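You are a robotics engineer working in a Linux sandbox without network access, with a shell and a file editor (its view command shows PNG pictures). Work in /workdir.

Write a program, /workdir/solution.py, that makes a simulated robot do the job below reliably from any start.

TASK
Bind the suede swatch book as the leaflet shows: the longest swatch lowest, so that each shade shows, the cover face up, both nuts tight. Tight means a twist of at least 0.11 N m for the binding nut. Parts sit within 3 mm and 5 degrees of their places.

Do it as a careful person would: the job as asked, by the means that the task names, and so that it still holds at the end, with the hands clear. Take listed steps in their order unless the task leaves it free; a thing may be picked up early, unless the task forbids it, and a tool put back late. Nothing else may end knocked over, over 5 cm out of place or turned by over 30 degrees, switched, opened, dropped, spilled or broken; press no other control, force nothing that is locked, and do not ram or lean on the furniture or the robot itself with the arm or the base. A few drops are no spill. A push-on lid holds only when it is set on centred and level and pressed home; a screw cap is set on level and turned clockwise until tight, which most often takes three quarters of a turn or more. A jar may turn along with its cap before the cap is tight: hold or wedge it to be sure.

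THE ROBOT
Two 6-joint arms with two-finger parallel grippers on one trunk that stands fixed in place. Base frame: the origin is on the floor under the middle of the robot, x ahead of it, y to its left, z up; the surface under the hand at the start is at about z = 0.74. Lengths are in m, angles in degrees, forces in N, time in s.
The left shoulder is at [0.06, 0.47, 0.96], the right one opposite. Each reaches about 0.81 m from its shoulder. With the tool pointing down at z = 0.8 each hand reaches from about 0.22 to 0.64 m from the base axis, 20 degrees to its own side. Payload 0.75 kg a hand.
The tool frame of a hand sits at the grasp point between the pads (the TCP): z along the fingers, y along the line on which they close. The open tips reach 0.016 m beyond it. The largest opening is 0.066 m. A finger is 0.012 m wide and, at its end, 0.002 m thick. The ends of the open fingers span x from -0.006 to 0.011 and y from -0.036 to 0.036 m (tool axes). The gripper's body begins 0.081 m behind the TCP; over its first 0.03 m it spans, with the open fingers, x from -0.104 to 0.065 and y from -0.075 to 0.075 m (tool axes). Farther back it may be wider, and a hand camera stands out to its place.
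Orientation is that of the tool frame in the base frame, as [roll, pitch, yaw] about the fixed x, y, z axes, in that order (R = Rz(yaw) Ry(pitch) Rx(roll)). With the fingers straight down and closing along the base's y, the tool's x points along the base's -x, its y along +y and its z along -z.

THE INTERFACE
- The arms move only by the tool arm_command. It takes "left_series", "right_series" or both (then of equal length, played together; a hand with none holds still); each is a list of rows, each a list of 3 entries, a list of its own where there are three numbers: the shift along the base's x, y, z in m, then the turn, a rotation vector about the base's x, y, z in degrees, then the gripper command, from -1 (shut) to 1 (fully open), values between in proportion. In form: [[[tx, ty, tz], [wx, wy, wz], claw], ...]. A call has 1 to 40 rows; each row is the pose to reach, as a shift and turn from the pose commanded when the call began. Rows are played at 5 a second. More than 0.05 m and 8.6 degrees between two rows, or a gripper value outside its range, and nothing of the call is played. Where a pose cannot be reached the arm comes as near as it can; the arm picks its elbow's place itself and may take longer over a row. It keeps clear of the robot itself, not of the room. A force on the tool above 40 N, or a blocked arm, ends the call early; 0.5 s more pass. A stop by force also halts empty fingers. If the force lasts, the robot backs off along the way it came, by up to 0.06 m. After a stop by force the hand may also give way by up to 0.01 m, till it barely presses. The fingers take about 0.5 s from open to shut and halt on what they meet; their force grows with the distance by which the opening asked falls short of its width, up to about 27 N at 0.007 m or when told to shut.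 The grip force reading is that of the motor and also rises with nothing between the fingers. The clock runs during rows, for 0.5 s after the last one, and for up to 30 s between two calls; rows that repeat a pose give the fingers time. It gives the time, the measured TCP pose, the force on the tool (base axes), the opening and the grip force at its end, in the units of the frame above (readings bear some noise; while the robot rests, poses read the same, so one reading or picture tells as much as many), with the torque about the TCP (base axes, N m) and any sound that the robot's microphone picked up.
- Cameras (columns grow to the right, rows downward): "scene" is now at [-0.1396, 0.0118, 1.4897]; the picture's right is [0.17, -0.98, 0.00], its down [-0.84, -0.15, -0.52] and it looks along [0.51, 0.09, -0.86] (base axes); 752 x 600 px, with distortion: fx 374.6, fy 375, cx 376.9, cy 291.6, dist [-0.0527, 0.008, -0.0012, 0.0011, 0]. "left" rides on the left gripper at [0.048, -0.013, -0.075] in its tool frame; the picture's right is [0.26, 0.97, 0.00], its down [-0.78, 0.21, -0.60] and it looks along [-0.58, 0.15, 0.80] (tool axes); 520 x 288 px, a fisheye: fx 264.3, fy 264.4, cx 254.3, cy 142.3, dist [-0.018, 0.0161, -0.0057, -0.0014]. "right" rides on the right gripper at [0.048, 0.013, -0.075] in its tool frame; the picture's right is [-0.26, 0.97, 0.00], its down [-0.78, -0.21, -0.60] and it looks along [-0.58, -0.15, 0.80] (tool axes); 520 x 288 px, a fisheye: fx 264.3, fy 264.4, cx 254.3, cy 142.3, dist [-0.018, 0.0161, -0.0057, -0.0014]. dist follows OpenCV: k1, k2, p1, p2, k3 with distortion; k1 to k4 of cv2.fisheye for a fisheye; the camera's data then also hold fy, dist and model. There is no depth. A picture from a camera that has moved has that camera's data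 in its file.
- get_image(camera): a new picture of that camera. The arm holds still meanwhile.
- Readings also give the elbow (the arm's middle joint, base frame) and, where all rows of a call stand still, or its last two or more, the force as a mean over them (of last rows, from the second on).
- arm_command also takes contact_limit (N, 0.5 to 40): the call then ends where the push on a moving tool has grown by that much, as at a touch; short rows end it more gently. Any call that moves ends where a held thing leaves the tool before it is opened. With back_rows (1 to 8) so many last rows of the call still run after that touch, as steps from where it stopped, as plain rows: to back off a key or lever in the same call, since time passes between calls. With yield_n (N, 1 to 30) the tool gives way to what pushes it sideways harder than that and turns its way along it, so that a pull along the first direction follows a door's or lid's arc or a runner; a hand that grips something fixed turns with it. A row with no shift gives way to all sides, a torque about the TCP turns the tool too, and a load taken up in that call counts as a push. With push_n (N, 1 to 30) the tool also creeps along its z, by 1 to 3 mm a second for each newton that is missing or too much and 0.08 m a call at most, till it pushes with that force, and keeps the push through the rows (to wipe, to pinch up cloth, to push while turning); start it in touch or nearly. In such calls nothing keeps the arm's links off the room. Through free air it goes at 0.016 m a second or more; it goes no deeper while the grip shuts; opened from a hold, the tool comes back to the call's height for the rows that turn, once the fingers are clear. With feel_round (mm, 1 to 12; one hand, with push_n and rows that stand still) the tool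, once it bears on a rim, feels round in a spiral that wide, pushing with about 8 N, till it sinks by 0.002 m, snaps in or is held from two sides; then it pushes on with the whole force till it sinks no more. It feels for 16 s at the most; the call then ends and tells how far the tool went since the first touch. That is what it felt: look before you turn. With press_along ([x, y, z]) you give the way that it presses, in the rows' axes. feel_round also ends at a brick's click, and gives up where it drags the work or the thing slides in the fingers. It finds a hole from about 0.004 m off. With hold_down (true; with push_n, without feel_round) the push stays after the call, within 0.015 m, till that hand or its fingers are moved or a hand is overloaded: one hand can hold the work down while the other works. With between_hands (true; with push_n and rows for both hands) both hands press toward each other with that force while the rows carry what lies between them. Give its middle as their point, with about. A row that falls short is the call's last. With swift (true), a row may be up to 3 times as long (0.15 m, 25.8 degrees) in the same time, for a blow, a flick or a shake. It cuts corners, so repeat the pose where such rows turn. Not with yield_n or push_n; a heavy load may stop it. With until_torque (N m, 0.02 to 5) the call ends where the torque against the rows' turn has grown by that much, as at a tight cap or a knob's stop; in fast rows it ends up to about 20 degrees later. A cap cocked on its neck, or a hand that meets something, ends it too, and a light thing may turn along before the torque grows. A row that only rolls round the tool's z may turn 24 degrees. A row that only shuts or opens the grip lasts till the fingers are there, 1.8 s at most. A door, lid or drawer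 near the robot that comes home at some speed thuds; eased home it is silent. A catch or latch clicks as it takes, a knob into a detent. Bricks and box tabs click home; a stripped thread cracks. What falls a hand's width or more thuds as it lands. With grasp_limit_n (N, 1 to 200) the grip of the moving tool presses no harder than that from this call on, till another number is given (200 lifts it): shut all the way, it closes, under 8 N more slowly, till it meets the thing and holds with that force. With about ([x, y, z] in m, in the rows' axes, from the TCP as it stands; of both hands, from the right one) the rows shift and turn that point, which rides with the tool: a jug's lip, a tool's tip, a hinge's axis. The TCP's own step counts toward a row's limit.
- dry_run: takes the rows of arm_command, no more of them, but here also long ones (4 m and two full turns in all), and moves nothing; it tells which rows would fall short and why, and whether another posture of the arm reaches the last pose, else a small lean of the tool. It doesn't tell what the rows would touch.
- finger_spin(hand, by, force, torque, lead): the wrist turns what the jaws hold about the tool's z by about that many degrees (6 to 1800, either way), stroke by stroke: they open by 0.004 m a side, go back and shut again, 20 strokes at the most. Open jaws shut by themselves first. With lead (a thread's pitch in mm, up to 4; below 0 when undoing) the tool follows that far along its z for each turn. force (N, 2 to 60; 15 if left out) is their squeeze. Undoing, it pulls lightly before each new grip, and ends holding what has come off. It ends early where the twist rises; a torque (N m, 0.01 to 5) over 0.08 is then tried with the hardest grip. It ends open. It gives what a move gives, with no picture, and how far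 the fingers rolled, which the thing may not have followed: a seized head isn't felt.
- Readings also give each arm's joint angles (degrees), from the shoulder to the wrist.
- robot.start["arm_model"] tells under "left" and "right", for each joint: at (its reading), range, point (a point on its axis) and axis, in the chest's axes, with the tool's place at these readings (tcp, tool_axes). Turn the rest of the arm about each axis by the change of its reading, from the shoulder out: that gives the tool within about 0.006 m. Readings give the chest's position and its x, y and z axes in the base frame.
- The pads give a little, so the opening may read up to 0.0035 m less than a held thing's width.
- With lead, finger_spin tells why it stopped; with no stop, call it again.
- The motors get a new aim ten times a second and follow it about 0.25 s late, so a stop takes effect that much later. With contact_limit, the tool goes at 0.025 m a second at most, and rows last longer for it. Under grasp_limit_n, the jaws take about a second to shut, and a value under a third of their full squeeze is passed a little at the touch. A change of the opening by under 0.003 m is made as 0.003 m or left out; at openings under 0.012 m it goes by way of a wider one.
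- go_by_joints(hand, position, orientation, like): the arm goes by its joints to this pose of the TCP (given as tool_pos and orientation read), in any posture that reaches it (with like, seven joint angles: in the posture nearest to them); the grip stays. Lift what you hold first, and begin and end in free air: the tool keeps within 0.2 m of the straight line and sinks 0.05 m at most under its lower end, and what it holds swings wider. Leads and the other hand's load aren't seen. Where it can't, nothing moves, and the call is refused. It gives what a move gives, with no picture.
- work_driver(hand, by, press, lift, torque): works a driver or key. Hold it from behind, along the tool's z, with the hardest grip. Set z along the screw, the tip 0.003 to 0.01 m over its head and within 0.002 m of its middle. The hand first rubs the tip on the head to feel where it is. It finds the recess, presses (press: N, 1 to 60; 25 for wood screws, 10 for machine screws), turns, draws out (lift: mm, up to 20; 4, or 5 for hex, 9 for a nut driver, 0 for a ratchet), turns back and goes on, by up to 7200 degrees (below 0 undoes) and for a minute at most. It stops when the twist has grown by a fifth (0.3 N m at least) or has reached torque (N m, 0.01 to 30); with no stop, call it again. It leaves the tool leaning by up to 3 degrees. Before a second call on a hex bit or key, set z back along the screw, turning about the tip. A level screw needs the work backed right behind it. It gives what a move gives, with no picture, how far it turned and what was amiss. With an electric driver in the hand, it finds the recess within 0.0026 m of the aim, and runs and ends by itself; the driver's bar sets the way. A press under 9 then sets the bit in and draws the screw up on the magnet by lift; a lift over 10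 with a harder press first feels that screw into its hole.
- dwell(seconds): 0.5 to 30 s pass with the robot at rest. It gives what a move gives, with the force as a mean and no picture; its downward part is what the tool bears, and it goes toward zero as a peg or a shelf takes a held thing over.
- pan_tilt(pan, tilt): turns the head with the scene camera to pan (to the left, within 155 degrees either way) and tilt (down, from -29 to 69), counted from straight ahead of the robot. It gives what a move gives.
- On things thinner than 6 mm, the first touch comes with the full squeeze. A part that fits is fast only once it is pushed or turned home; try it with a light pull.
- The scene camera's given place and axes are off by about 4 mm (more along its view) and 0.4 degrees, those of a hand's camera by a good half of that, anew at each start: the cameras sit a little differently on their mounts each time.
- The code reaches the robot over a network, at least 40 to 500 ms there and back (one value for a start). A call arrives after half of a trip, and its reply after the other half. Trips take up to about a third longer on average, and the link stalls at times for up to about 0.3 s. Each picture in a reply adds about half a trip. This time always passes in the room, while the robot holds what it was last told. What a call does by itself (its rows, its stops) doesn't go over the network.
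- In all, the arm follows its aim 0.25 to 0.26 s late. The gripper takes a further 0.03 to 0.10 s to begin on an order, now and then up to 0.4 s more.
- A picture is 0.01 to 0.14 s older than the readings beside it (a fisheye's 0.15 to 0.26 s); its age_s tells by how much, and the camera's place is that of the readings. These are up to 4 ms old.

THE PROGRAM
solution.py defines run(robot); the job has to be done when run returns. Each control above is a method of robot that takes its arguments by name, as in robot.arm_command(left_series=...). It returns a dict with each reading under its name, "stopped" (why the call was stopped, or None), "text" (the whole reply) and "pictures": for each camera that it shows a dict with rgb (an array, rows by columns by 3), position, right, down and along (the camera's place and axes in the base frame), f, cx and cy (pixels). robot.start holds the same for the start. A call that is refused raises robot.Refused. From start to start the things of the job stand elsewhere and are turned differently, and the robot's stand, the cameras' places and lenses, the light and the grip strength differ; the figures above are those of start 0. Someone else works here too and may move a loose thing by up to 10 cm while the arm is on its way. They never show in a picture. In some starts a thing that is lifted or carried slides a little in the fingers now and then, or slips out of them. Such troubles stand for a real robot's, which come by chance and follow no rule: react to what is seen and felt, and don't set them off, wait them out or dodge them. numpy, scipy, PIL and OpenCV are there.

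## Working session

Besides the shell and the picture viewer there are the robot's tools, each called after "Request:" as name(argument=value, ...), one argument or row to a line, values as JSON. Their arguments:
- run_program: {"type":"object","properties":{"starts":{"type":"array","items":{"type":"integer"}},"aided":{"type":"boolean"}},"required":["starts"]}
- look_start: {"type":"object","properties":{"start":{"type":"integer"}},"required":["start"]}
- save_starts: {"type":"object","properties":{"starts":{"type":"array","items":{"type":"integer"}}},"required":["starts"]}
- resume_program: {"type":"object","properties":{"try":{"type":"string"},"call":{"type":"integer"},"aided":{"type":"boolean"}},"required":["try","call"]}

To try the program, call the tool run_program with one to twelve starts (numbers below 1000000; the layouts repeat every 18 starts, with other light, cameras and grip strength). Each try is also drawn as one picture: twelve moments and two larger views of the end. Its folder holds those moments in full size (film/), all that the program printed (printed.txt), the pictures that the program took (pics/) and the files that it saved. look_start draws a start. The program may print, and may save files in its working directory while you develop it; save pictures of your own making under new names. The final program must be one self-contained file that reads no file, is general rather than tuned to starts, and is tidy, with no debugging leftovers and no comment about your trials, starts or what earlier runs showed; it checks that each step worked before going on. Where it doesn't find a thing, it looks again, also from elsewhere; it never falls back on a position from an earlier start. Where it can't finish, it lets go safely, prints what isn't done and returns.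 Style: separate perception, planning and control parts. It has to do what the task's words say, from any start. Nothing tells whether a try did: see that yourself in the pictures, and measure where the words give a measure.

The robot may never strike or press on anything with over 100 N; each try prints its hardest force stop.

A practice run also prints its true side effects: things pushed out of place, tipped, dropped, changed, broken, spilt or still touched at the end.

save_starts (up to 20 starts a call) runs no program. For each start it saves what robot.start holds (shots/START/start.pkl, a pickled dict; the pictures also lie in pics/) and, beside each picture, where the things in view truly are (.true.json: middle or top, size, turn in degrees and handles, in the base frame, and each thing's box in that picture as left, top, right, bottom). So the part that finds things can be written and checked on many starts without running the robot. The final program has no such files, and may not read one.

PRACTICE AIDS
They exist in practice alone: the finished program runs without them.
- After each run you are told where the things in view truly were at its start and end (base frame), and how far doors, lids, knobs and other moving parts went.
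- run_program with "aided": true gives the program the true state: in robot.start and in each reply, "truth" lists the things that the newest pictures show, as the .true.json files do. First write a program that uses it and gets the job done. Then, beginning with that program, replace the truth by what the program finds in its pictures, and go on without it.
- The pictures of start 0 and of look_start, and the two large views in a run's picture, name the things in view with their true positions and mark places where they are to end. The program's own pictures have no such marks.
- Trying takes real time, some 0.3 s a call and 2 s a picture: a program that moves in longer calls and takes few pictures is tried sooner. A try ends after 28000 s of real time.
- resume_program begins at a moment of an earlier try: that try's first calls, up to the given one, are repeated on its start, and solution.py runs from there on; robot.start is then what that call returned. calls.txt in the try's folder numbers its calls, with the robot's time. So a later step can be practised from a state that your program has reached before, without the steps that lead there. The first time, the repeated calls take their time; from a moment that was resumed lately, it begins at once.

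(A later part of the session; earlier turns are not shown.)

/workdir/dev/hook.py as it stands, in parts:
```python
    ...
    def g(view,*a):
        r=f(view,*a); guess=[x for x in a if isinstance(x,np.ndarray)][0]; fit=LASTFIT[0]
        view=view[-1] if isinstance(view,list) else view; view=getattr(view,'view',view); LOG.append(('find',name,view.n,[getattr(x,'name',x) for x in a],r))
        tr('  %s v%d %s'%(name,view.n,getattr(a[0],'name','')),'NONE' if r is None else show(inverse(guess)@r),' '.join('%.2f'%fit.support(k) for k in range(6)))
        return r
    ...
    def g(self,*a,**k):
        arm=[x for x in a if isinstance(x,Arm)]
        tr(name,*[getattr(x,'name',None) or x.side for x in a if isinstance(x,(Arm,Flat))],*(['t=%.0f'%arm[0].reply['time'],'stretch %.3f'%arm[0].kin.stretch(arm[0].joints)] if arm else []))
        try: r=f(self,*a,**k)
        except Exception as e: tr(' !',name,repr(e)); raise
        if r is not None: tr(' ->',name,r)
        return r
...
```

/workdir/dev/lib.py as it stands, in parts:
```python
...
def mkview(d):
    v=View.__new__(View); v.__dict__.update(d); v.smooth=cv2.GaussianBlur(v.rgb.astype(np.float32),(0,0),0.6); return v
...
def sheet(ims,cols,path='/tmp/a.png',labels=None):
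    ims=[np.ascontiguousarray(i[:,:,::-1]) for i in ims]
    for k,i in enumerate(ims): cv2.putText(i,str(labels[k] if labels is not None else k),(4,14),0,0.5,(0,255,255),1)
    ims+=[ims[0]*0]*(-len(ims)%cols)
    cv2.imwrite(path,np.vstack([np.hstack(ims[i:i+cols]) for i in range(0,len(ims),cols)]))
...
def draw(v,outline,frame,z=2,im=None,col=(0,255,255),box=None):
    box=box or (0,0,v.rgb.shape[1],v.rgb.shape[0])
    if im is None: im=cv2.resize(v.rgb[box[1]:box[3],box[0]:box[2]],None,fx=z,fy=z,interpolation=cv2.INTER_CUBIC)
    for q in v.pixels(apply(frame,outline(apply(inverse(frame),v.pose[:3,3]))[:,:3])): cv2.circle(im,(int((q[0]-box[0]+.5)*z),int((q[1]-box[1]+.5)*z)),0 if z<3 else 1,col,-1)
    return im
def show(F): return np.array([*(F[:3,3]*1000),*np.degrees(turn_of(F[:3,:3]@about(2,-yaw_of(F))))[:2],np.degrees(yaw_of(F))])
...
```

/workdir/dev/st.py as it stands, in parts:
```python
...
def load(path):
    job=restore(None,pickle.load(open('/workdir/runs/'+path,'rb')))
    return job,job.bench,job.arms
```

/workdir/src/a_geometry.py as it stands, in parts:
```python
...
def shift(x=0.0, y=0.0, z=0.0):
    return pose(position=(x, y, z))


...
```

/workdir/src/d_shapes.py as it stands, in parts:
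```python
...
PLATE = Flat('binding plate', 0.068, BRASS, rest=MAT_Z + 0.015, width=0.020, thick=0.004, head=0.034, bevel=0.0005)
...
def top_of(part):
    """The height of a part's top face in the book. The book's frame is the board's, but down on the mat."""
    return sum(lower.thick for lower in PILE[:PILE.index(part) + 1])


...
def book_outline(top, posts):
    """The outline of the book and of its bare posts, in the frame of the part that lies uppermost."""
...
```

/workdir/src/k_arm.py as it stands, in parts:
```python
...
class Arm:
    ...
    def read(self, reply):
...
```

View /workdir/runs/063_start222/film.png

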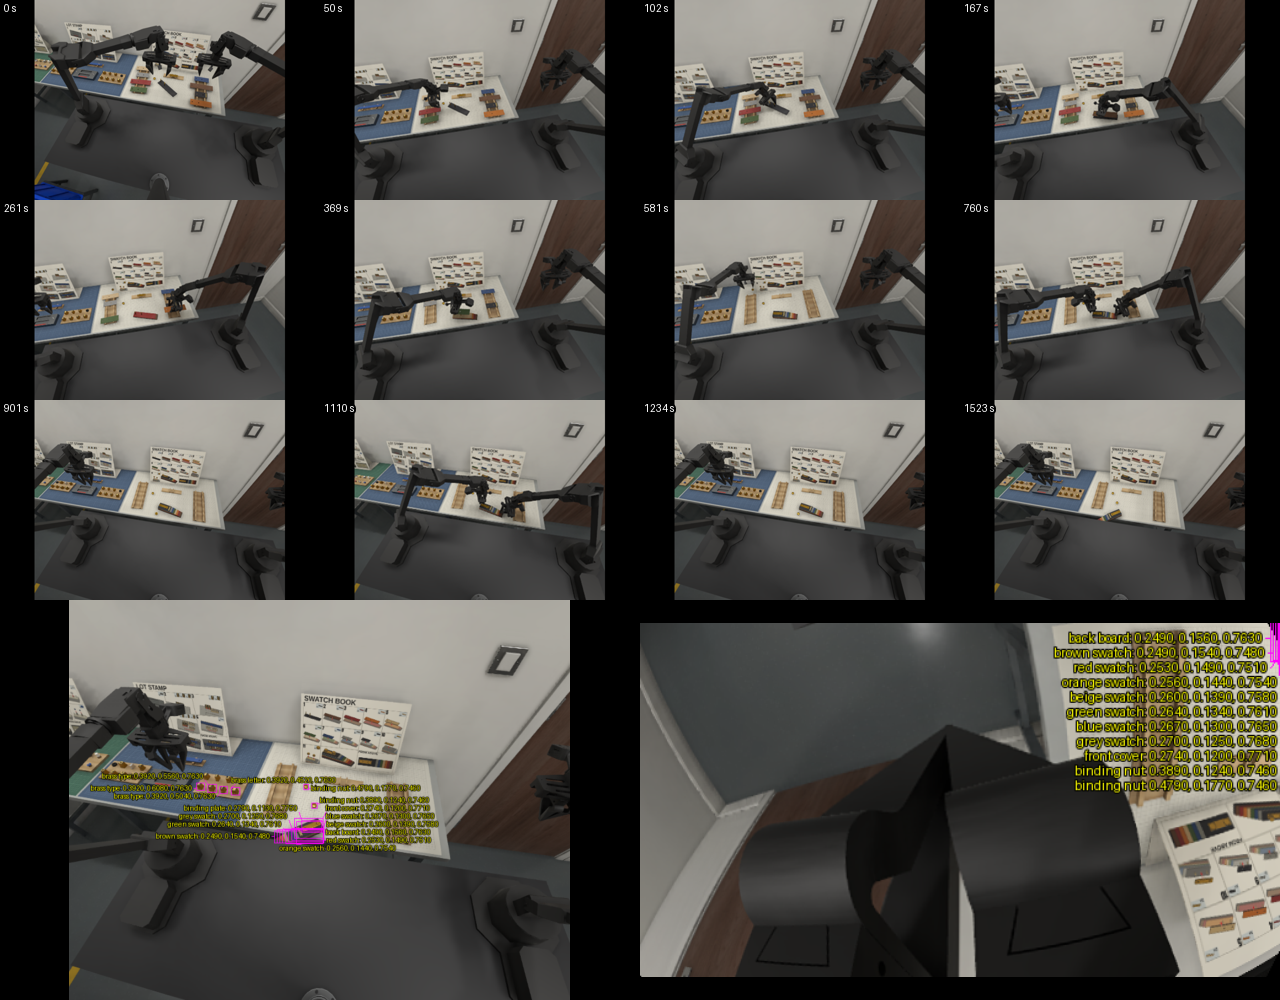

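```bash
cd /workdir && cat > dev/t75.py <<'EOF'
import glob,re,sys
for f in sorted(sum((glob.glob('/workdir/runs/%s_start*/trace.txt'%r) for r in sys.argv[1:]),[])):
    L=open(f).read().split('\n'); out=[]
    for i,l in enumerate(L):
        if l.startswith(' -> _enter_post'):
            j=i
            while not L[j].startswith('_enter_post'): j-=1
            G=[x for x in L[j:i] if 'glide' in x]
            def num(x): return [float(v) for v in re.findall(r'-?\d+\.\d',x.split('[',1)[1])]
            a,b=num(G[-2]),num(G[-1])
            out.append('%s n%d pre(%.1f %.1f %.1f) end(%.1f %.1f | depth %.1f) tilt %.1f Fz %.0f>%.0f'%(l.split()[-1][0],len(G)//3,*a[:3],b[0],b[1],3-b[2],(b[3]**2+b[4]**2)**.5,a[8],b[8]))
    print(f.split('/')[-2]); print('\n'.join('    '+o for o in out))
EOF
python dev/t75.py 059 063
```

```text
059_start200
    T n1 pre(0.2 -0.2 0.5) end(0.3 0.7 | depth 3.0) tilt 0.9 Fz 3>2
    T n1 pre(0.1 0.8 0.4) end(-0.8 -0.1 | depth -1.4) tilt 0.5 Fz 2>8
    T n2 pre(0.1 0.6 -0.5) end(-0.1 -1.0 | depth 2.9) tilt 0.9 Fz 3>2
    T n2 pre(0.2 0.4 0.9) end(-0.4 0.2 | depth 2.1) tilt 0.5 Fz 0>3
    T n2 pre(0.6 0.3 0.5) end(1.3 1.2 | depth 1.4) tilt 0.4 Fz 2>3
    F n2 pre(-0.1 0.1 0.2) end(-1.7 0.1 | depth -3.1) tilt 0.4 Fz 2>5
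    F n1 pre(-0.6 0.3 -0.3) end(-0.5 -0.0 | depth 1.4) tilt 0.4 Fz 2>2
    T n2 pre(-0.0 -0.4 0.5) end(-1.7 0.3 | depth -1.7) tilt 0.5 Fz 2>4
    T n1 pre(0.0 -0.1 -0.9) end(-0.7 -0.7 | depth 3.6) tilt 1.7 Fz 2>2
    T n2 pre(0.1 0.2 0.2) end(-0.3 0.2 | depth 2.8) tilt 0.5 Fz 2>2
    F n1 pre(0.3 0.2 -0.7) end(1.1 1.2 | depth -2.9) tilt 1.0 Fz 2>11
    T n1 pre(0.1 -0.4 0.0) end(-0.3 0.5 | depth 2.4) tilt 0.4 Fz 1>3
    T n2 pre(0.6 0.4 0.3) end(0.4 0.4 | depth 2.5) tilt 0.2 Fz 3>6
    T n3 pre(0.2 0.1 1.7) end(0.4 0.2 | depth 2.1) tilt 0.5 Fz 2>4
059_start201
    T n1 pre(-0.4 0.5 0.9) end(-1.1 0.6 | depth 0.9) tilt 1.7 Fz 2>3
    T n1 pre(0.0 0.0 0.5) end(1.8 1.0 | depth 0.7) tilt 1.2 Fz 1>2
    T n1 pre(-0.0 -0.0 0.7) end(-0.8 -1.5 | depth 4.6) tilt 0.6 Fz 2>1
    F n1 pre(-0.2 -0.0 -0.6) end(-0.1 0.5 | depth 2.3) tilt 0.5 Fz 2>5
    T n1 pre(0.4 -0.1 0.1) end(-0.3 -1.3 | depth 3.8) tilt 1.1 Fz 2>3
    T n1 pre(0.1 0.7 0.2) end(0.2 -0.2 | depth 2.7) tilt 0.4 Fz 1>2
    T n1 pre(0.3 0.7 0.6) end(0.4 0.3 | depth 3.4) tilt 0.4 Fz 3>2
    T n2 pre(0.6 0.7 1.3) end(2.1 1.5 | depth -2.2) tilt 0.3 Fz 3>8
    T n3 pre(-0.0 0.3 -0.3) end(2.1 -1.2 | depth 5.4) tilt 0.4 Fz 3>3
    T n1 pre(0.0 -0.0 -0.2) end(0.6 0.2 | depth 3.1) tilt 1.5 Fz 2>3
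    T n1 pre(-0.1 0.2 0.3) end(0.1 0.3 | depth 2.7) tilt 0.9 Fz 1>3
    T n1 pre(-0.4 0.1 -0.1) end(-1.5 -0.0 | depth 2.0) tilt 0.3 Fz 1>3
059_start202
    T n1 pre(0.3 0.6 -0.5) end(0.3 -0.1 | depth 4.2) tilt 1.5 Fz 0>2
    T n1 pre(0.4 -0.7 0.4) end(1.3 0.9 | depth -1.1) tilt 0.9 Fz 3>6
    T n1 pre(0.4 0.8 1.2) end(0.8 1.0 | depth -1.6) tilt 0.4 Fz 2>10
    T n2 pre(-0.8 -0.4 -0.5) end(-0.8 -0.4 | depth 2.9) tilt 0.7 Fz 2>2
    T n2 pre(0.5 -0.2 0.3) end(0.2 -0.1 | depth 3.2) tilt 0.5 Fz 2>2
    T n2 pre(0.3 0.4 0.6) end(-0.0 1.0 | depth 1.5) tilt 0.1 Fz 2>4
    T n1 pre(-0.0 0.4 -0.4) end(-0.1 -0.0 | depth 3.7) tilt 0.7 Fz 2>3
    T n1 pre(0.7 0.4 -1.3) end(0.6 0.0 | depth 3.5) tilt 0.7 Fz 2>2
    T n3 pre(0.1 0.9 0.4) end(0.2 -0.3 | depth 2.4) tilt 0.4 Fz 2>2
    T n1 pre(0.5 0.3 0.3) end(-0.4 -0.2 | depth 2.7) tilt 0.4 Fz 3>6
    F n3 pre(0.3 0.1 1.1) end(0.6 0.3 | depth 0.3) tilt 0.2 Fz 2>8
    F n1 pre(0.2 0.1 -0.4) end(0.1 0.1 | depth -0.1) tilt 0.6 Fz 2>8
    F n2 pre(-0.2 -0.3 -0.1) end(0.9 0.4 | depth 0.1) tilt 0.4 Fz 2>10
    F n1 pre(0.0 -0.3 0.4) end(0.8 0.3 | depth -0.3) tilt 0.3 Fz 3>8
    F n1 pre(-0.2 -0.1 -0.2) end(0.7 0.4 | depth 0.0) tilt 0.4 Fz 2>8
    F n1 pre(0.1 -0.2 0.8) end(0.7 0.6 | depth 0.2) tilt 0.4 Fz 2>6
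    T n3 pre(-0.9 -0.3 0.8) end(-0.7 0.2 | depth 2.3) tilt 0.3 Fz 2>5
059_start203
    T n1 pre(-0.5 0.6 0.7) end(-0.1 0.6 | depth 3.0) tilt 0.7 Fz 2>3
    T n1 pre(0.6 -0.4 0.4) end(1.2 0.6 | depth -2.0) tilt 0.8 Fz 2>8
    T n1 pre(-0.4 -0.3 0.4) end(0.2 0.4 | depth -0.6) tilt 0.2 Fz 2>8
    T n1 pre(0.4 -0.2 -1.1) end(1.3 1.1 | depth -2.3) tilt 0.5 Fz 2>9
    T n1 pre(0.4 0.5 -0.9) end(1.8 1.4 | depth -1.5) tilt 0.3 Fz 3>8
    T n2 pre(0.8 -0.2 -0.8) end(-0.8 0.1 | depth 1.9) tilt 0.7 Fz 2>2
    T n1 pre(-0.8 -0.4 -1.5) end(0.2 0.9 | depth 1.9) tilt 1.1 Fz 3>3
    T n3 pre(0.3 -0.6 -0.0) end(1.1 -0.3 | depth 5.1) tilt 0.9 Fz 1>4
    T n3 pre(-0.3 -0.5 -1.0) end(0.8 1.6 | depth 1.2) tilt 0.1 Fz 2>2
    F n1 pre(-0.7 0.3 -1.0) end(-1.5 0.4 | depth -0.2) tilt 0.1 Fz 2>7
    F n3 pre(-0.1 0.3 -1.1) end(-1.0 0.3 | depth -0.3) tilt 0.3 Fz 1>6
    T n3 pre(-0.5 0.2 -0.2) end(-0.3 -0.1 | depth 2.0) tilt 0.7 Fz 1>4
    T n1 pre(-0.3 -0.0 -0.5) end(0.1 0.5 | depth 2.0) tilt 0.4 Fz 2>6
059_start204
    T n2 pre(1.0 -0.2 -1.1) end(1.2 -0.5 | depth 3.7) tilt 0.9 Fz 2>2
    T n1 pre(0.3 0.7 0.7) end(-0.1 -0.8 | depth 3.8) tilt 0.9 Fz 2>2
    T n1 pre(0.7 -0.6 -1.0) end(-0.4 0.9 | depth 1.3) tilt 1.1 Fz 2>2
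    T n2 pre(-0.4 -0.1 0.1) end(-0.0 -0.2 | depth 2.6) tilt 0.5 Fz 2>2
    T n1 pre(-0.4 -0.3 0.4) end(0.2 0.2 | depth 3.0) tilt 0.3 Fz 1>3
    T n1 pre(0.4 0.2 -1.4) end(-0.9 0.7 | depth -1.0) tilt 0.4 Fz 2>5
    F n2 pre(0.1 0.3 0.7) end(1.2 1.9 | depth -3.3) tilt 0.4 Fz 3>9
    T n1 pre(-0.1 0.3 0.0) end(0.7 1.8 | depth -3.0) tilt 0.7 Fz 2>9
    T n1 pre(0.1 -0.0 0.6) end(0.1 0.2 | depth 3.3) tilt 1.3 Fz 2>2
    T n3 pre(0.0 -0.4 -0.6) end(-0.0 -0.3 | depth 2.8) tilt 0.1 Fz 2>3
    T n1 pre(0.6 -0.0 0.5) end(1.0 -0.5 | depth 1.6) tilt 0.4 Fz 2>4
    T n1 pre(0.3 -0.4 -1.2) end(0.7 -0.8 | depth 1.6) tilt 0.4 Fz 1>5
059_start205
    T n1 pre(-0.2 -0.2 -0.2) end(-1.4 -0.2 | depth -1.5) tilt 0.6 Fz 2>5
    T n1 pre(-0.7 -0.5 -1.6) end(-0.4 -0.7 | depth 3.2) tilt 0.9 Fz 2>2
    T n1 pre(0.1 0.1 0.5) end(0.4 1.0 | depth 2.6) tilt 0.3 Fz 3>2
    T n4 pre(-0.3 0.5 0.5) end(0.7 0.1 | depth 3.9) tilt 0.3 Fz 2>3
    T n1 pre(-0.4 0.9 0.1) end(0.7 -0.1 | depth 3.4) tilt 0.9 Fz 2>2
    T n2 pre(-0.5 -0.7 -0.9) end(-0.7 -0.0 | depth 3.3) tilt 0.5 Fz 2>2
    T n1 pre(0.1 -0.4 -0.1) end(-0.9 0.6 | depth 0.3) tilt 0.4 Fz 2>2
    T n1 pre(-0.7 0.0 -0.0) end(-0.4 0.8 | depth 3.1) tilt 0.7 Fz 3>2
    T n2 pre(0.5 -0.8 -1.1) end(-0.0 -0.2 | depth 3.0) tilt 0.3 Fz 2>2
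    T n1 pre(-0.0 -0.7 0.5) end(0.1 0.4 | depth 2.3) tilt 0.5 Fz 4>3
    T n2 pre(-0.1 -0.8 -0.3) end(-0.2 0.3 | depth 3.1) tilt 0.6 Fz 2>2
    F n1 pre(-0.5 0.5 -0.7) end(-0.7 0.3 | depth 0.0) tilt 0.5 Fz 2>5
    T n2 pre(-0.7 -0.3 1.1) end(-0.6 -0.1 | depth 2.0) tilt 0.4 Fz 1>4
    T n2 pre(0.4 0.1 -1.3) end(-0.0 0.6 | depth 2.3) tilt 0.6 Fz 2>4
059_start206
    T n2 pre(0.7 -0.0 -0.8) end(1.3 -0.2 | depth 4.6) tilt 0.6 Fz 1>3
    T n1 pre(0.3 -0.4 -0.0) end(0.8 -0.4 | depth -1.1) tilt 0.8 Fz 2>7
    T n1 pre(-0.2 -0.5 -0.4) end(-0.2 -0.5 | depth 3.3) tilt 0.5 Fz 2>1
    T n1 pre(0.8 -0.3 0.7) end(1.4 0.3 | depth -1.5) tilt 0.7 Fz 2>8
    F n1 pre(0.0 0.8 0.4) end(0.9 1.3 | depth -2.0) tilt 0.9 Fz 2>8
    T n1 pre(0.5 -0.1 0.2) end(0.8 -0.1 | depth -1.5) tilt 1.6 Fz 2>6
    T n1 pre(0.2 0.3 -0.0) end(-0.1 0.5 | depth 2.9) tilt 0.6 Fz 2>2
    T n1 pre(-0.1 0.3 -0.1) end(-0.2 -0.5 | depth 2.5) tilt 1.6 Fz 1>2
    T n1 pre(0.9 0.1 0.0) end(0.9 -0.4 | depth 3.8) tilt 0.6 Fz 2>2
    T n1 pre(0.4 0.5 0.4) end(0.5 1.0 | depth -3.6) tilt 0.0 Fz 2>11
    T n1 pre(-0.7 -0.0 0.5) end(0.2 0.3 | depth 2.1) tilt 1.0 Fz 2>4
    F n1 pre(-0.1 0.0 -0.4) end(1.2 0.5 | depth -0.6) tilt 0.2 Fz 1>6
    T n2 pre(-0.1 -0.2 -0.2) end(-0.2 -0.2 | depth 2.1) tilt 0.2 Fz 3>6
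059_start207
    T n1 pre(-0.4 0.1 1.0) end(-0.8 0.1 | depth 2.2) tilt 0.7 Fz 3>2
    T n1 pre(0.4 0.5 -1.0) end(1.3 0.7 | depth 1.8) tilt 0.6 Fz 2>3
    T n1 pre(-0.0 -0.8 -0.8) end(1.2 0.1 | depth -0.7) tilt 0.3 Fz 2>8
    T n1 pre(-0.1 0.3 -1.8) end(-0.5 -1.5 | depth 4.7) tilt 0.8 Fz 2>3
    T n1 pre(-0.2 0.3 -1.5) end(-0.9 -0.1 | depth -1.9) tilt 0.7 Fz 1>8
    T n2 pre(0.1 -0.1 -1.1) end(-1.4 0.1 | depth -2.2) tilt 1.1 Fz 3>5
    T n1 pre(0.0 0.4 0.1) end(0.5 0.4 | depth 1.1) tilt 1.2 Fz 2>1
    T n2 pre(0.1 0.7 0.2) end(0.2 0.2 | depth 3.2) tilt 0.3 Fz 2>2
    T n3 pre(0.3 0.9 -0.0) end(0.9 1.0 | depth -3.3) tilt 0.4 Fz 3>9
    F n1 pre(-0.6 -0.0 0.1) end(-1.1 0.0 | depth 0.3) tilt 0.3 Fz 2>6
    T n4 pre(-0.3 0.3 0.7) end(0.6 -0.3 | depth 2.5) tilt 0.6 Fz 2>4
    T n1 pre(0.3 0.5 -0.6) end(-0.5 0.3 | depth 1.8) tilt 0.7 Fz 2>6
059_start208
    T n2 pre(-0.1 -0.1 -0.8) end(-0.1 -0.8 | depth 2.6) tilt 0.3 Fz 3>3
    T n1 pre(-0.7 0.0 0.1) end(-0.3 0.4 | depth -0.6) tilt 0.4 Fz 2>6
    T n2 pre(0.7 -0.2 -0.0) end(0.6 1.0 | depth -1.4) tilt 0.3 Fz 2>7
    F n1 pre(0.2 0.6 -0.1) end(0.2 1.2 | depth -2.1) tilt 0.2 Fz 3>10
    T n2 pre(0.5 0.2 0.3) end(0.6 1.4 | depth -1.7) tilt 0.1 Fz 2>10
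    T n3 pre(-0.3 -0.3 0.1) end(0.5 1.0 | depth -1.1) tilt 0.2 Fz 2>6
    T n1 pre(-0.3 -0.6 -1.5) end(0.6 0.6 | depth -1.1) tilt 0.9 Fz 2>7
    T n3 pre(0.0 0.1 -0.3) end(-1.5 0.5 | depth -1.6) tilt 0.6 Fz 2>4
    T n2 pre(0.2 0.6 1.1) end(0.2 0.5 | depth 2.5) tilt 0.4 Fz 2>3
    T n2 pre(0.3 0.4 0.7) end(0.5 1.7 | depth -1.4) tilt 0.2 Fz 3>8
    T n3 pre(-0.0 -0.6 -0.7) end(-0.3 0.8 | depth 3.0) tilt 0.4 Fz 2>2
    T n2 pre(-0.5 -0.2 0.2) end(-0.7 -0.8 | depth 2.2) tilt 0.0 Fz 2>5
    T n2 pre(0.1 -0.7 0.1) end(0.6 -0.4 | depth 1.3) tilt 0.5 Fz 1>4
059_start209
    T n1 pre(0.3 0.2 0.5) end(-0.3 -0.2 | depth 3.4) tilt 0.4 Fz 3>3
    T n1 pre(-0.4 -0.3 0.6) end(-0.2 0.5 | depth -1.7) tilt 1.0 Fz 2>9
    T n1 pre(-0.0 0.3 0.0) end(0.8 1.6 | depth 2.5) tilt 1.2 Fz 2>3
    F n1 pre(-0.6 -0.2 0.4) end(0.4 0.6 | depth 1.0) tilt 0.6 Fz 0>4
    T n1 pre(-0.0 0.4 -0.1) end(0.0 0.6 | depth 3.0) tilt 0.7 Fz 2>2
    T n2 pre(0.5 -0.2 -0.5) end(0.6 0.2 | depth 2.4) tilt 0.1 Fz 3>2
    T n2 pre(-0.1 -0.5 -0.7) end(0.5 1.0 | depth 1.5) tilt 0.4 Fz 2>2
    T n1 pre(0.2 -0.1 -0.1) end(0.5 0.9 | depth 2.6) tilt 0.4 Fz 3>2
    T n1 pre(0.3 0.4 1.2) end(0.9 0.5 | depth 3.1) tilt 1.1 Fz 2>2
    T n1 pre(-0.4 -0.3 0.1) end(-0.3 1.3 | depth 3.3) tilt 0.8 Fz 3>2
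    T n1 pre(-0.5 0.2 -0.1) end(0.8 1.0 | depth 2.1) tilt 0.3 Fz 2>2
    T n1 pre(0.0 0.5 -0.6) end(-0.1 -1.4 | depth 3.9) tilt 1.1 Fz 2>3
    T n2 pre(0.2 0.4 0.2) end(0.9 1.4 | depth 0.8) tilt 0.4 Fz 2>8
    T n1 pre(0.1 -0.7 -0.2) end(-0.3 -0.2 | depth 1.9) tilt 0.7 Fz 2>4
    F n2 pre(-0.2 -0.4 0.4) end(-0.1 -0.1 | depth 0.0) tilt 0.8 Fz 2>9
    T n1 pre(0.5 0.6 0.3) end(0.8 0.6 | depth 1.7) tilt 0.6 Fz 1>3
063_start220
    T n1 pre(0.1 0.4 0.3) end(1.0 0.4 | depth 4.5) tilt 0.4 Fz 2>1
    T n1 pre(-0.6 -0.4 -0.9) end(0.3 -0.0 | depth 3.5) tilt 0.4 Fz 1>2
    F n1 pre(0.1 0.3 -0.0) end(1.5 2.2 | depth -1.8) tilt 0.0 Fz 2>9
    T n1 pre(-0.3 -0.5 -0.8) end(0.5 -0.1 | depth 2.5) tilt 0.6 Fz 2>1
    T n1 pre(0.3 0.1 -0.3) end(1.2 1.3 | depth 1.0) tilt 0.3 Fz 2>2
    T n1 pre(0.4 0.2 0.1) end(-0.5 -1.3 | depth 4.0) tilt 1.1 Fz 2>1
    T n1 pre(-0.0 0.3 0.9) end(-0.2 0.6 | depth 1.8) tilt 0.2 Fz 2>2
    T n1 pre(-0.5 -0.5 -0.9) end(0.3 0.2 | depth 2.5) tilt 0.4 Fz 2>2
    T n1 pre(0.2 -0.3 -0.7) end(0.1 -0.6 | depth 3.3) tilt 0.3 Fz 2>2
    T n1 pre(0.5 -0.3 0.1) end(-0.1 0.3 | depth 1.7) tilt 0.5 Fz 2>1
    T n1 pre(-0.5 -0.3 -1.3) end(0.1 -0.2 | depth 2.8) tilt 0.8 Fz 2>4
    F n3 pre(0.3 -0.3 0.7) end(0.7 -0.0 | depth 0.2) tilt 0.2 Fz 3>10
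    T n1 pre(-0.0 -0.0 1.4) end(-0.4 0.4 | depth 2.7) tilt 0.2 Fz 2>6
063_start221
    T n1 pre(-0.5 0.3 0.7) end(-0.5 0.5 | depth 1.6) tilt 2.0 Fz 2>2
    T n1 pre(-0.2 -0.0 -0.6) end(0.8 1.1 | depth 1.8) tilt 0.4 Fz 2>2
    T n1 pre(0.2 0.3 0.5) end(-0.3 -0.4 | depth 4.1) tilt 0.8 Fz 2>2
    T n1 pre(0.1 0.7 1.7) end(1.0 1.0 | depth -1.9) tilt 0.8 Fz 2>6
    T n2 pre(0.2 -0.1 0.1) end(-0.1 -0.3 | depth 3.8) tilt 0.6 Fz 1>2
    T n1 pre(0.5 -0.2 -1.9) end(-1.6 0.4 | depth -1.5) tilt 0.2 Fz 2>5
    T n1 pre(-0.5 -0.0 0.3) end(0.3 0.2 | depth 1.7) tilt 0.9 Fz -1>1
    T n1 pre(0.3 0.2 1.0) end(0.5 0.5 | depth 1.8) tilt 0.2 Fz 2>1
    T n3 pre(-0.1 -0.2 1.4) end(0.5 0.6 | depth -2.1) tilt 0.7 Fz 2>7
    T n2 pre(0.9 0.4 -0.7) end(1.2 0.7 | depth -2.5) tilt 0.5 Fz 1>6
    T n2 pre(-0.0 0.8 0.5) end(-0.1 -0.3 | depth 3.4) tilt 0.1 Fz 2>2
    T n1 pre(0.2 -0.6 -0.7) end(-0.7 0.5 | depth 0.5) tilt 0.5 Fz 3>3
    T n1 pre(-0.5 -0.5 -0.8) end(0.8 0.8 | depth 1.5) tilt 1.0 Fz 3>3
    T n1 pre(0.4 -0.4 -1.8) end(-0.4 0.3 | depth 1.5) tilt 0.3 Fz 3>1
    F n2 pre(-0.8 0.3 -0.5) end(0.2 -0.8 | depth 0.0) tilt 0.4 Fz 2>6
    F n2 pre(-0.3 -0.3 0.2) end(1.3 -2.1 | depth -0.4) tilt 0.5 Fz 2>6
    T n1 pre(-0.4 -0.4 0.2) end(0.5 -1.1 | depth 1.8) tilt 0.4 Fz 1>3
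063_start222
    T n2 pre(-0.2 -0.3 0.5) end(-0.4 0.0 | depth 3.4) tilt 0.6 Fz 3>2
    T n3 pre(-0.1 -0.7 0.4) end(-0.4 -0.3 | depth 3.4) tilt 0.6 Fz 2>3
    T n1 pre(-0.4 0.3 0.6) end(0.8 -0.9 | depth 4.1) tilt 0.4 Fz 2>2
    T n1 pre(0.7 0.0 -0.1) end(0.4 -0.3 | depth 4.0) tilt 0.8 Fz 2>1
    T n1 pre(0.4 -0.4 0.8) end(-0.1 0.6 | depth -2.1) tilt 0.3 Fz 2>10
    T n1 pre(0.6 -0.4 -1.4) end(-0.0 -0.1 | depth 3.2) tilt 0.7 Fz 2>2
    T n1 pre(-0.1 0.2 -0.2) end(1.1 0.9 | depth -1.4) tilt 0.2 Fz 2>8
    T n1 pre(-0.2 0.9 0.9) end(-1.8 1.4 | depth -1.4) tilt 0.5 Fz 2>6
    T n1 pre(-0.6 0.1 -0.8) end(-0.4 -0.2 | depth 3.5) tilt 0.7 Fz 2>3
    F n1 pre(-0.5 0.4 1.4) end(-1.3 0.6 | depth -0.7) tilt 0.4 Fz 1>8
    F n1 pre(0.4 0.3 -0.8) end(-0.7 0.4 | depth -0.6) tilt 0.8 Fz 2>7
    F n4 pre(0.5 -0.1 -0.1) end(-1.4 0.4 | depth -0.5) tilt 0.3 Fz 2>7
    F n4 pre(0.8 0.6 -0.4) end(0.8 0.7 | depth -0.8) tilt 0.7 Fz 1>8
    F n3 pre(-0.3 0.7 1.3) end(-0.0 0.3 | depth -0.9) tilt 0.5 Fz 1>7
    F n3 pre(-0.1 -0.6 -0.1) end(0.5 -0.5 | depth 0.7) tilt 0.6 Fz 2>5
    F n1 pre(-0.1 0.1 0.4) end(0.2 0.1 | depth 1.2) tilt 0.7 Fz 1>8
    F n2 pre(0.8 0.1 0.4) end(0.4 -0.2 | depth 1.0) tilt 0.9 Fz 1>7
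    F n1 pre(-0.3 -0.6 -0.5) end(0.1 -0.5 | depth 1.0) tilt 0.4 Fz 2>6
    F n3 pre(0.4 0.1 0.6) end(1.2 0.5 | depth -1.3) tilt 0.3 Fz 2>8
    F n2 pre(0.1 0.1 0.3) end(0.0 -0.2 | depth 0.3) tilt 0.6 Fz 2>7
    F n2 pre(-0.2 0.2 0.9) end(-0.4 0.4 | depth 0.8) tilt 0.5 Fz 2>6
063_start223
    T n2 pre(1.0 -0.2 -0.8) end(1.5 -0.4 | depth 5.0) tilt 0.6 Fz 2>2
    T n1 pre(0.0 -0.6 -0.4) end(-0.0 -0.7 | depth 2.9) tilt 0.7 Fz 2>3
    T n2 pre(-0.6 -0.3 -1.7) end(-0.3 0.4 | depth 3.3) tilt 0.8 Fz 2>2
    T n3 pre(0.3 -0.3 -1.0) end(0.4 1.2 | depth 2.0) tilt 0.2 Fz 3>2
    T n1 pre(0.6 -0.2 0.4) end(0.0 0.7 | depth 2.9) tilt 0.6 Fz 2>2
    T n1 pre(-0.5 -0.0 -0.3) end(-1.7 0.3 | depth -2.0) tilt 0.2 Fz 3>5
    T n1 pre(-0.9 0.3 -1.0) end(0.2 -0.4 | depth 2.4) tilt 0.4 Fz 2>3
    T n1 pre(-0.6 0.2 2.7) end(0.1 0.4 | depth 3.5) tilt 1.1 Fz 2>1
    T n1 pre(-0.3 -0.3 -0.9) end(-0.2 0.3 | depth 3.0) tilt 0.5 Fz 1>3
    T n1 pre(0.7 -0.1 -0.5) end(-0.2 -0.1 | depth 2.3) tilt 0.7 Fz 2>4
    T n1 pre(-0.3 -0.3 -0.4) end(-0.7 -0.0 | depth 1.9) tilt 0.9 Fz 1>4
063_start224
    T n2 pre(-0.6 -0.0 -0.0) end(0.6 -1.0 | depth 4.8) tilt 0.5 Fz 3>2
    T n3 pre(-0.0 0.8 -0.3) end(-0.2 -0.6 | depth 2.3) tilt 0.4 Fz 0>1
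    T n1 pre(-0.3 0.1 0.8) end(0.1 -0.4 | depth 3.7) tilt 0.5 Fz 2>2
    F n3 pre(-1.0 0.4 0.2) end(-1.9 -0.4 | depth -2.1) tilt 1.0 Fz 2>10
    T n1 pre(0.1 0.1 0.4) end(-0.7 0.1 | depth 3.1) tilt 0.9 Fz 3>2
    T n1 pre(0.1 -0.6 0.4) end(-0.4 -0.2 | depth 3.1) tilt 0.9 Fz 2>2
    T n1 pre(-0.6 0.2 2.6) end(-0.8 -0.4 | depth 2.9) tilt 0.4 Fz 3>3
    T n1 pre(0.0 -0.2 0.7) end(0.5 -0.2 | depth 1.8) tilt 0.8 Fz 3>2
    T n1 pre(0.7 0.0 -0.2) end(0.8 -0.6 | depth 3.4) tilt 0.9 Fz 1>2
    T n2 pre(-0.2 -0.0 0.3) end(-0.6 -0.5 | depth 3.7) tilt 1.0 Fz 2>2
    T n3 pre(0.3 -0.3 -0.0) end(-0.5 -1.7 | depth 1.8) tilt 1.1 Fz 2>7
    T n1 pre(-0.0 -0.4 1.0) end(0.4 -0.6 | depth 1.8) tilt 0.2 Fz 2>5
063_start225
    T n2 pre(-0.0 -0.1 0.9) end(-0.3 -0.3 | depth 2.9) tilt 0.1 Fz 3>2
    T n1 pre(0.2 -0.2 0.5) end(0.2 -0.5 | depth 3.4) tilt 0.2 Fz 2>2
    T n2 pre(0.1 -0.6 -0.7) end(0.9 0.7 | depth -1.7) tilt 0.2 Fz 3>9
    F n1 pre(-0.1 0.1 0.1) end(0.6 1.2 | depth -2.3) tilt 1.0 Fz 1>8
    T n1 pre(0.1 0.5 0.3) end(0.2 0.8 | depth -1.5) tilt 0.4 Fz 1>10
    T n1 pre(-0.0 -0.1 0.4) end(0.5 0.2 | depth -1.1) tilt 0.5 Fz 2>7
    T n1 pre(-0.6 -0.0 0.6) end(0.4 -0.7 | depth 3.7) tilt 0.4 Fz 2>2
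    T n2 pre(-0.4 -0.5 -1.2) end(-0.0 0.4 | depth -2.0) tilt 0.4 Fz 1>9
    T n2 pre(-0.5 0.8 1.0) end(0.4 -0.1 | depth 3.2) tilt 0.3 Fz 2>2
    T n1 pre(-0.3 0.2 -0.8) end(-0.0 0.6 | depth 2.1) tilt 1.5 Fz 3>3
    F n2 pre(-0.8 -0.2 -1.3) end(0.8 0.2 | depth -0.5) tilt 0.4 Fz 1>7
    F n2 pre(0.3 -0.0 -0.1) end(1.3 0.5 | depth -0.6) tilt 0.3 Fz 1>8
    F n5 pre(1.2 0.6 0.8) end(1.3 0.7 | depth -0.6) tilt 0.1 Fz 2>5
    F n3 pre(0.3 0.8 0.3) end(0.8 1.1 | depth -0.4) tilt 0.2 Fz 2>10
    F n1 pre(-0.5 -0.1 0.4) end(0.0 0.0 | depth -0.8) tilt 0.6 Fz 2>9
    T n1 pre(0.0 0.4 0.2) end(0.8 1.0 | depth 2.2) tilt 0.4 Fz 2>4
    T n2 pre(-0.0 -0.1 -0.3) end(-0.3 -0.5 | depth 2.1) tilt 0.4 Fz 2>4
063_start226
    T n2 pre(-0.6 -0.7 -0.6) end(0.4 -0.1 | depth 2.9) tilt 0.4 Fz 2>3
    T n2 pre(0.5 0.5 0.0) end(0.2 1.1 | depth 1.6) tilt 0.3 Fz 2>1
    T n1 pre(0.2 0.8 1.0) end(0.4 0.1 | depth 2.9) tilt 0.8 Fz 3>2
    T n1 pre(0.3 -0.7 0.2) end(0.1 -0.6 | depth 2.4) tilt 0.7 Fz 1>2
    T n1 pre(-0.2 0.6 0.3) end(-0.2 0.7 | depth 2.8) tilt 0.6 Fz 3>2
    T n2 pre(0.2 0.1 0.4) end(0.4 0.2 | depth 3.1) tilt 0.2 Fz 3>2
    T n1 pre(0.1 0.0 1.2) end(0.8 0.3 | depth 4.0) tilt 1.7 Fz 3>3
    T n2 pre(0.0 -1.0 0.3) end(-0.8 -0.4 | depth 2.9) tilt 0.5 Fz 2>2
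    T n1 pre(0.5 0.1 -0.2) end(0.5 0.4 | depth 3.1) tilt 0.3 Fz 3>3
    T n1 pre(0.1 -0.4 -1.1) end(0.3 0.3 | depth 2.0) tilt 0.6 Fz 1>2
    F n2 pre(-0.6 0.2 -0.2) end(-1.8 -0.8 | depth -0.4) tilt 0.2 Fz 1>5
    F n2 pre(-0.0 0.1 0.3) end(-0.8 -1.2 | depth 0.7) tilt 0.5 Fz 1>2
    T n1 pre(0.0 0.1 0.5) end(-1.0 -0.8 | depth 2.3) tilt 0.3 Fz 1>2
063_start227
    T n4 pre(0.0 -0.3 -0.1) end(0.1 -0.2 | depth 2.8) tilt 0.4 Fz 2>1
    T n1 pre(-0.7 0.0 -0.1) end(-0.0 -0.4 | depth 3.4) tilt 1.1 Fz 2>2
    F n3 pre(0.4 -0.8 -0.8) end(1.0 1.3 | depth -2.0) tilt 0.4 Fz 2>11
    T n2 pre(-0.1 0.1 0.3) end(0.7 0.5 | depth -0.2) tilt 0.8 Fz 1>7
    T n1 pre(0.6 0.8 0.7) end(-2.0 -1.5 | depth 4.3) tilt 0.9 Fz 3>4
    T n1 pre(-0.8 -0.3 0.3) end(-0.2 -0.6 | depth 3.1) tilt 0.9 Fz 2>2
    T n2 pre(-0.7 0.2 1.0) end(0.5 -0.2 | depth 3.5) tilt 0.4 Fz 1>2
    T n1 pre(0.6 0.6 0.7) end(-0.9 -1.0 | depth 4.4) tilt 0.9 Fz 2>2
    T n2 pre(-0.3 -0.6 -0.8) end(0.6 0.3 | depth -1.4) tilt 0.3 Fz 2>8
    T n1 pre(-0.2 -0.7 -1.0) end(-0.2 -0.3 | depth 3.5) tilt 2.4 Fz 3>2
    F n1 pre(0.0 -0.0 -0.4) end(0.3 0.4 | depth -0.6) tilt 0.7 Fz 2>8
    F n2 pre(-0.3 0.1 -0.1) end(1.0 1.1 | depth -0.5) tilt 0.2 Fz 2>7
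    F n2 pre(0.4 0.6 0.7) end(0.7 0.8 | depth -0.5) tilt 0.5 Fz 3>7
    F n2 pre(-0.3 0.1 -0.6) end(0.0 0.4 | depth -0.3) tilt 0.6 Fz 2>8
    F n4 pre(0.3 0.4 0.6) end(0.5 0.7 | depth -0.1) tilt 0.5 Fz 2>8
    T n2 pre(0.1 -0.5 0.1) end(1.0 -0.2 | depth 1.8) tilt 0.6 Fz 3>4
    F n2 pre(0.5 -0.1 0.1) end(1.1 0.5 | depth 0.9) tilt 0.3 Fz 2>4
    F n1 pre(-0.5 -0.5 -0.2) end(-0.3 -0.3 | depth 0.7) tilt 0.7 Fz 2>6
    F n2 pre(-0.8 -0.1 -0.1) end(-1.1 0.2 | depth 1.0) tilt 0.7 Fz 2>6
    F n2 pre(-0.8 0.1 -0.4) end(-0.5 0.0 | depth 1.1) tilt 0.9 Fz 1>6
    T n1 pre(-0.0 -0.3 0.2) end(0.1 0.6 | depth 1.4) tilt 0.9 Fz 1>5
```

```bash
cd /workdir && for s in 227 223; do echo "== $s"; grep -v "survey v" runs/063_start$s/trace.txt | grep -B11 -A3 "SETBACK the book is not" | cut -c1-150 | sed 's/; brown.*//' ; done; for s in 224 221; do echo "== $s"; grep -v "survey v" runs/063_start$s/trace.txt | awk '/===== _fasten0/{f=1} f' | grep -B9 -A2 "SETBACK the left" | cut -c1-150 | sed 's/; brown.*//'; done
```

```text
== 227
  find_nut v186  [-0.0 -0.1 -0.0 -0.0  0.0  0.0] 0.75 0.69 nan nan nan nan
    glide z9.0 [-1.3  2.1 -1.6  0.6  0.4  0.1] F [-4.9  5.2  1.7]
    glide z4.0 [-0.6 -0.4 -1.6 -0.1  0.2  0.1] F [-1.4  0.5  2.3]
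    glide z-0.0 [ 1.4 -1.3  0.3 -0.3 -0.3  0.0] F [ 1.2 -1.6  1.4]
  find_nut v187  [-0.0  0.0 -0.1  0.0  0.0  0.0] 0.78 0.68 nan nan nan nan
    glide z8.9 [ 0.5  0.0  1.1  0.1  0.1 -0.0] F [-2.5  1.7  2.7]
    glide z3.9 [0.1 0.4 0.1 0.2 0.2 0.0] F [-3.2  4.0  1.9]
    glide z-0.1 [ 0.1  0.5 -0.4  0.2  0.2  0.0] F [-2.7  1.8  2.0]
  find_nut v188  [-0.4  1.1 -0.1  0.0 -0.0 -0.0] 0.82 0.79 nan nan nan nan
start_on_post
  find_book v189 binding plate NONE 0.82 0.79 nan nan nan nan
  SETBACK the book is not where it was
 ! start_on_post Setback('the book is not where it was')
##### afresh t=1630.2 back 349 90 763 y-110 t0
lay_down left t=1630 stretch 0.510
--
    glide z18.5 [-1.1  1.0  0.5 -0.2 -0.1 -0.0] F [-1.8 -2.5  3.2]
    glide z14.5 [ 0.3 -0.0 -0.6 -0.1  0.2 -0.3] F [-2.7 -3.7  4.5]
take left t=1711 stretch 0.348
  find_nut v197  [ 0.1  0.0 -0.0  0.0  0.0  0.0] 0.79 0.75 nan nan nan nan
  find_nut v198  [-0.0  0.0 -0.1 -0.0  0.0 -0.0] 0.80 0.68 nan nan nan nan
    glide z8.9 [ 1.2 -0.7  0.4 -0.3 -0.5  0.1] F [-1.1  0.9  1.9]
    glide z3.9 [ 1.3 -1.1  1.3 -0.3 -0.5 -0.0] F [0.2 1.2 2.6]
    glide z-0.1 [-0.6  0.2 -1.3 -0.1  0.0  0.2] F [-4.0  3.8  1.7]
  find_nut v199  [-1.4  0.2 -0.0 -0.0  0.0 -0.0] 0.86 0.56 nan nan nan nan
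start_on_post
  find_book v200 binding plate NONE 0.28 0.38 0.39 0.08 nan 0.20
  SETBACK the book is not where it was
 ! start_on_post Setback('the book is not where it was')
##### afresh t=1762.0 back 350 89 763 y-109 t0
lay_down left t=1762 stretch 0.441
== 223
  find_book v161 binding plate [ 0.1 -0.6  0.0  0.0  0.0  0.2] 0.49 0.77 0.41 0.59 nan nan
  find_nut_on_post v161  [  0.1  -0.3  -3.3   0.0   0.0 104.6] 0.70 0.39 nan nan nan nan
  left 4.8 off post [-0.4 -0.0] holder [-1.0 -2.4 -2.2]
    glide z45.5 [ 1.3  1.2  1.6  0.1 -0.2  0.2] F [ 1.2 -0.9  2.7]
    glide z42.5 [-0.3  0.8  0.3 -0.0  0.2  0.1] F [0.2 0.4 1.9]
    roll -160 to -9 Tz 0.08 Fz 5 w 17.9 g22 [-105, -93, 85]
    roll 1 to -9 Tz -0.03 Fz -2 w 34.9 g0 [-105, -92, 85]
  view 162 not fixed
    roll 160 to 151 Tz -0.08 Fz -3 w 34.9 g0 [-105, -92, 85]
  view 163 not fixed
  find_book v163 binding plate NONE 0.44 0.79 0.42 0.34 nan nan
  SETBACK the book is not where it was
 ! tighten Setback('the book is not where it was')
##### afresh t=1284.0 back 367 53 763 y-105 t0
stock book [ 386.0  106.0 -104.6] nuts
== 224
    roll -3 to 142 Tz 0.01 Fz -3 w 34.9 g0 [-75, -128, -99]
    glide z40.6 [-1.0 -1.5 -3.4  0.0  1.3 -0.2] F [-2.2  2.8  2.0]
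    glide z37.6 [-1.0 -0.1 -1.0  0.4  1.1 -0.3] F [ 2.8 -6.2 -3.1]
    glide z37.6 [-0.6  0.0 -0.7  0.5  0.9 -0.2] F [ 3.1 -5.5 -3.9]
    roll -10 to 133 Tz 0.10 Fz 1 w 18.8 g23 [-75, -128, -99]
    roll -10 to 123 Tz 0.20 Fz 1 w 17.8 g23 [-75, -128, -99]
    roll -5 to 118 Tz 0.26 Fz -0 w 17.9 g23 [-75, -128, -99]
    roll -5 to 113 Tz 0.21 Fz -0 w 18.1 g23 [-75, -128, -99]
    roll -5 to 108 Tz 0.31 Fz -1 w 18.1 g23 [-75, -128, -99]
  SETBACK the left arm did not finish its move: stopped in row 2 (left hand): the held thing left the tool; the commanded pose is now the measured one
 ! _wrench Setback('the left arm did not finish its move: stopped in row 2 (left hand): the held thing left the tool; the commanded pose is now the me
 ! tighten Setback('the left arm did not finish its move: stopped in row 2 (left hand): the held thing left the tool; the commanded pose is now the me
--
    glide z37.2 [-2.7 -1.9 -1.5 -0.4  2.1 -0.2] F [-1.8  4.7  1.0]
    glide z37.2 [-1.4 -1.6  0.2 -0.2  1.8  0.1] F [ 2.6 -4.0 -3.0]
    glide z37.2 [-1.6 -1.1  0.4 -0.1  1.8  0.0] F [-0.4  0.9 -0.2]
    glide z37.2 [-1.0 -0.8  0.2 -0.0  1.7  0.0] F [-0.1 -0.7  0.8]
    glide z37.2 [-1.7 -1.2  0.3 -0.1  1.9  0.0] F [-1.1  1.5 -0.8]
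    roll -10 to 135 Tz 0.09 Fz -0 w 17.9 g23 [-69, -122, -93]
    roll -10 to 124 Tz 0.27 Fz 0 w 17.6 g23 [-69, -122, -93]
    roll -5 to 119 Tz 0.17 Fz 1 w 17.5 g23 [-69, -122, -93]
    roll -5 to 114 Tz 0.08 Fz 3 w 11.9 g12 [-67, -120, -92]
  SETBACK the left arm did not finish its move: stopped in row 1 (left hand): the held thing left the tool; the commanded pose is now the measured one
 ! _wrench Setback('the left arm did not finish its move: stopped in row 1 (left hand): the held thing left the tool; the commanded pose is now the me
 ! tighten Setback('the left arm did not finish its move: stopped in row 1 (left hand): the held thing left the tool; the commanded pose is now the me
== 221
    roll -3 to 143 Tz 0.10 Fz -1 w 34.9 g0 [-90, 143]
    roll -3 to 140 Tz 0.17 Fz -2 w 34.9 g0 [-90, 143]
    glide z40.3 [-0.7 -0.8 -0.7 -0.3  1.5  0.3] F [-3.5  3.7  2.1]
    glide z37.3 [-0.0  0.5 -0.2 -0.0  1.4  0.1] F [-1.5  0.9  2.0]
    roll -10 to 131 Tz 0.13 Fz 1 w 17.9 g23 [-90, 143]
    roll -10 to 121 Tz 0.23 Fz 0 w 18.1 g23 [-90, 142]
    roll -5 to 116 Tz 0.24 Fz -1 w 18.5 g23 [-91, 142]
    roll -5 to 111 Tz 0.24 Fz 0 w 18.7 g22 [-91, 142]
    roll -5 to 106 Tz 0.13 Fz -1 w 18.6 g23 [-90, 142]
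  SETBACK the left arm did not finish its move: stopped in row 2 (left hand): the held thing left the tool; the commanded pose is now the measured one
 ! _wrench Setback('the left arm did not finish its move: stopped in row 2 (left hand): the held thing left the tool; the commanded pose is now the me
 ! tighten Setback('the left arm did not finish its move: stopped in row 2 (left hand): the held thing left the tool; the commanded pose is now the me
```

```bash
cd /workdir/dev && cat > t76.py <<'EOF'
from lib import *
ims=[];labs=[]
L=pickle.load(open('/workdir/runs/063_start227/log.pkl','rb'))
V={e[2].get('n'):e for e in L if e[0]=='view'}
F=[e for e in L if e[0]=='find' and e[1]=='find_book']
for e in F:
    if e[2] in (189,200) or (e[2]>200 and len(ims)<4):
        v=mkview(V[e[2]][2]); g=[x for x in e[3] if isinstance(x,np.ndarray)][0]; print(e[2],show(g),e[3][2:],e[4] is not None and show(e[4]))
        im=draw(v,book_outline(PLATE,e[3][3]),g@shift(z=top_of(PLATE)),z=1.3); ims.append(im); labs.append(e[2])
sheet(ims,2,'/tmp/a.png',labs)
for s in (224,221):
    L=pickle.load(open('/workdir/runs/063_start%d/log.pkl'%s,'rb'))
    F=[e for e in L if e[0]=='find' and e[1]=='find_book' and e[4] is not None and e[3][0]=='binding plate']
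    print(s,' '.join('%d:%d,%d,%d'%(e[2],*show(e[4])[[0,1,5]]) for e in F))
EOF
python t76.py; grep "afresh" ../runs/063_start22[14]/trace.txt | sed 's/; brown.*//'
```

```text
189 [ 358.24  139.79  740.00    0.00    0.00 -109.56] [0.016, [1]] False
200 [ 359.30  139.38  740.00    0.00    0.00 -109.05] [0.016, [1]] False
204 [ 359.30  139.38  740.00    0.00    0.00 -109.05] [0.03, ()] [ 359.83  139.29  740.00    0.00    0.00 -108.50]
211 [ 359.83  139.29  740.00    0.00    0.00 -108.50] [0.016, [1]] [ 359.47  139.71  740.00    0.00    0.00 -107.82]
224 97:322,109,-90 113:322,106,-90 116:319,108,-90 118:318,107,-89 120:317,107,-89 122:316,107,-88 124:315,107,-88 126:312,106,-87 128:311,106,-86 130:313,107,-87 132:314,107,-87 137:314,104,-87 150:314,104,-86 153:309,104,-84 155:309,104,-84 157:309,104,-84 159:309,104,-84 161:309,104,-84 163:308,104,-84 165:306,104,-83 167:303,104,-82 169:304,104,-82 171:303,104,-82 173:300,104,-81 175:300,103,-80 177:295,103,-79 179:288,105,-77 181:284,105,-75 183:282,104,-74 185:283,103,-75 188:274,99,-70 190:274,99,-70 192:274,99,-70 195:263,94,-65 197:264,92,-65 199:264,91,-65 201:261,88,-63 203:259,86,-62
221 140:327,110,-93 150:327,107,-93 165:326,107,-93 168:324,108,-91 170:322,108,-90 172:319,108,-89 174:318,108,-88 176:315,108,-89 178:314,107,-88 180:316,108,-89 182:317,109,-90 185:314,107,-88 189:314,105,-88 191:314,104,-88 193:314,103,-88 195:313,103,-87 204:313,101,-87 206:313,100,-87 208:313,100,-87 211:313,100,-86 213:312,100,-86 215:313,100,-86 217:311,100,-85 219:311,100,-85 221:310,100,-85 223:309,100,-84 225:305,100,-83 227:303,99,-82 229:301,99,-81 231:301,99,-81 233:301,99,-81 235:300,98,-80 237:297,98,-79 239:296,98,-78 241:293,97,-77 243:292,97,-77 245:293,97,-77
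../runs/063_start221/trace.txt:##### afresh t=291.1 back 324 64 763 y-91 t0
../runs/063_start221/trace.txt:##### afresh t=739.0 back 331 59 763 y-94 t0
../runs/063_start221/trace.txt:##### afresh t=1048.6 back 332 55 763 y-94 t0
../runs/063_start221/trace.txt:##### afresh t=1511.2 back 324 54 763 y-89 t0
../runs/063_start224/trace.txt:##### afresh t=1080.1 back 315 52 763 y-88 t0
../runs/063_start224/trace.txt:##### afresh t=1576.5 back 290 49 763 y-71 t0
../runs/063_start224/trace.txt:##### afresh t=1662.3 back 284 46 763 y-65 t0
```

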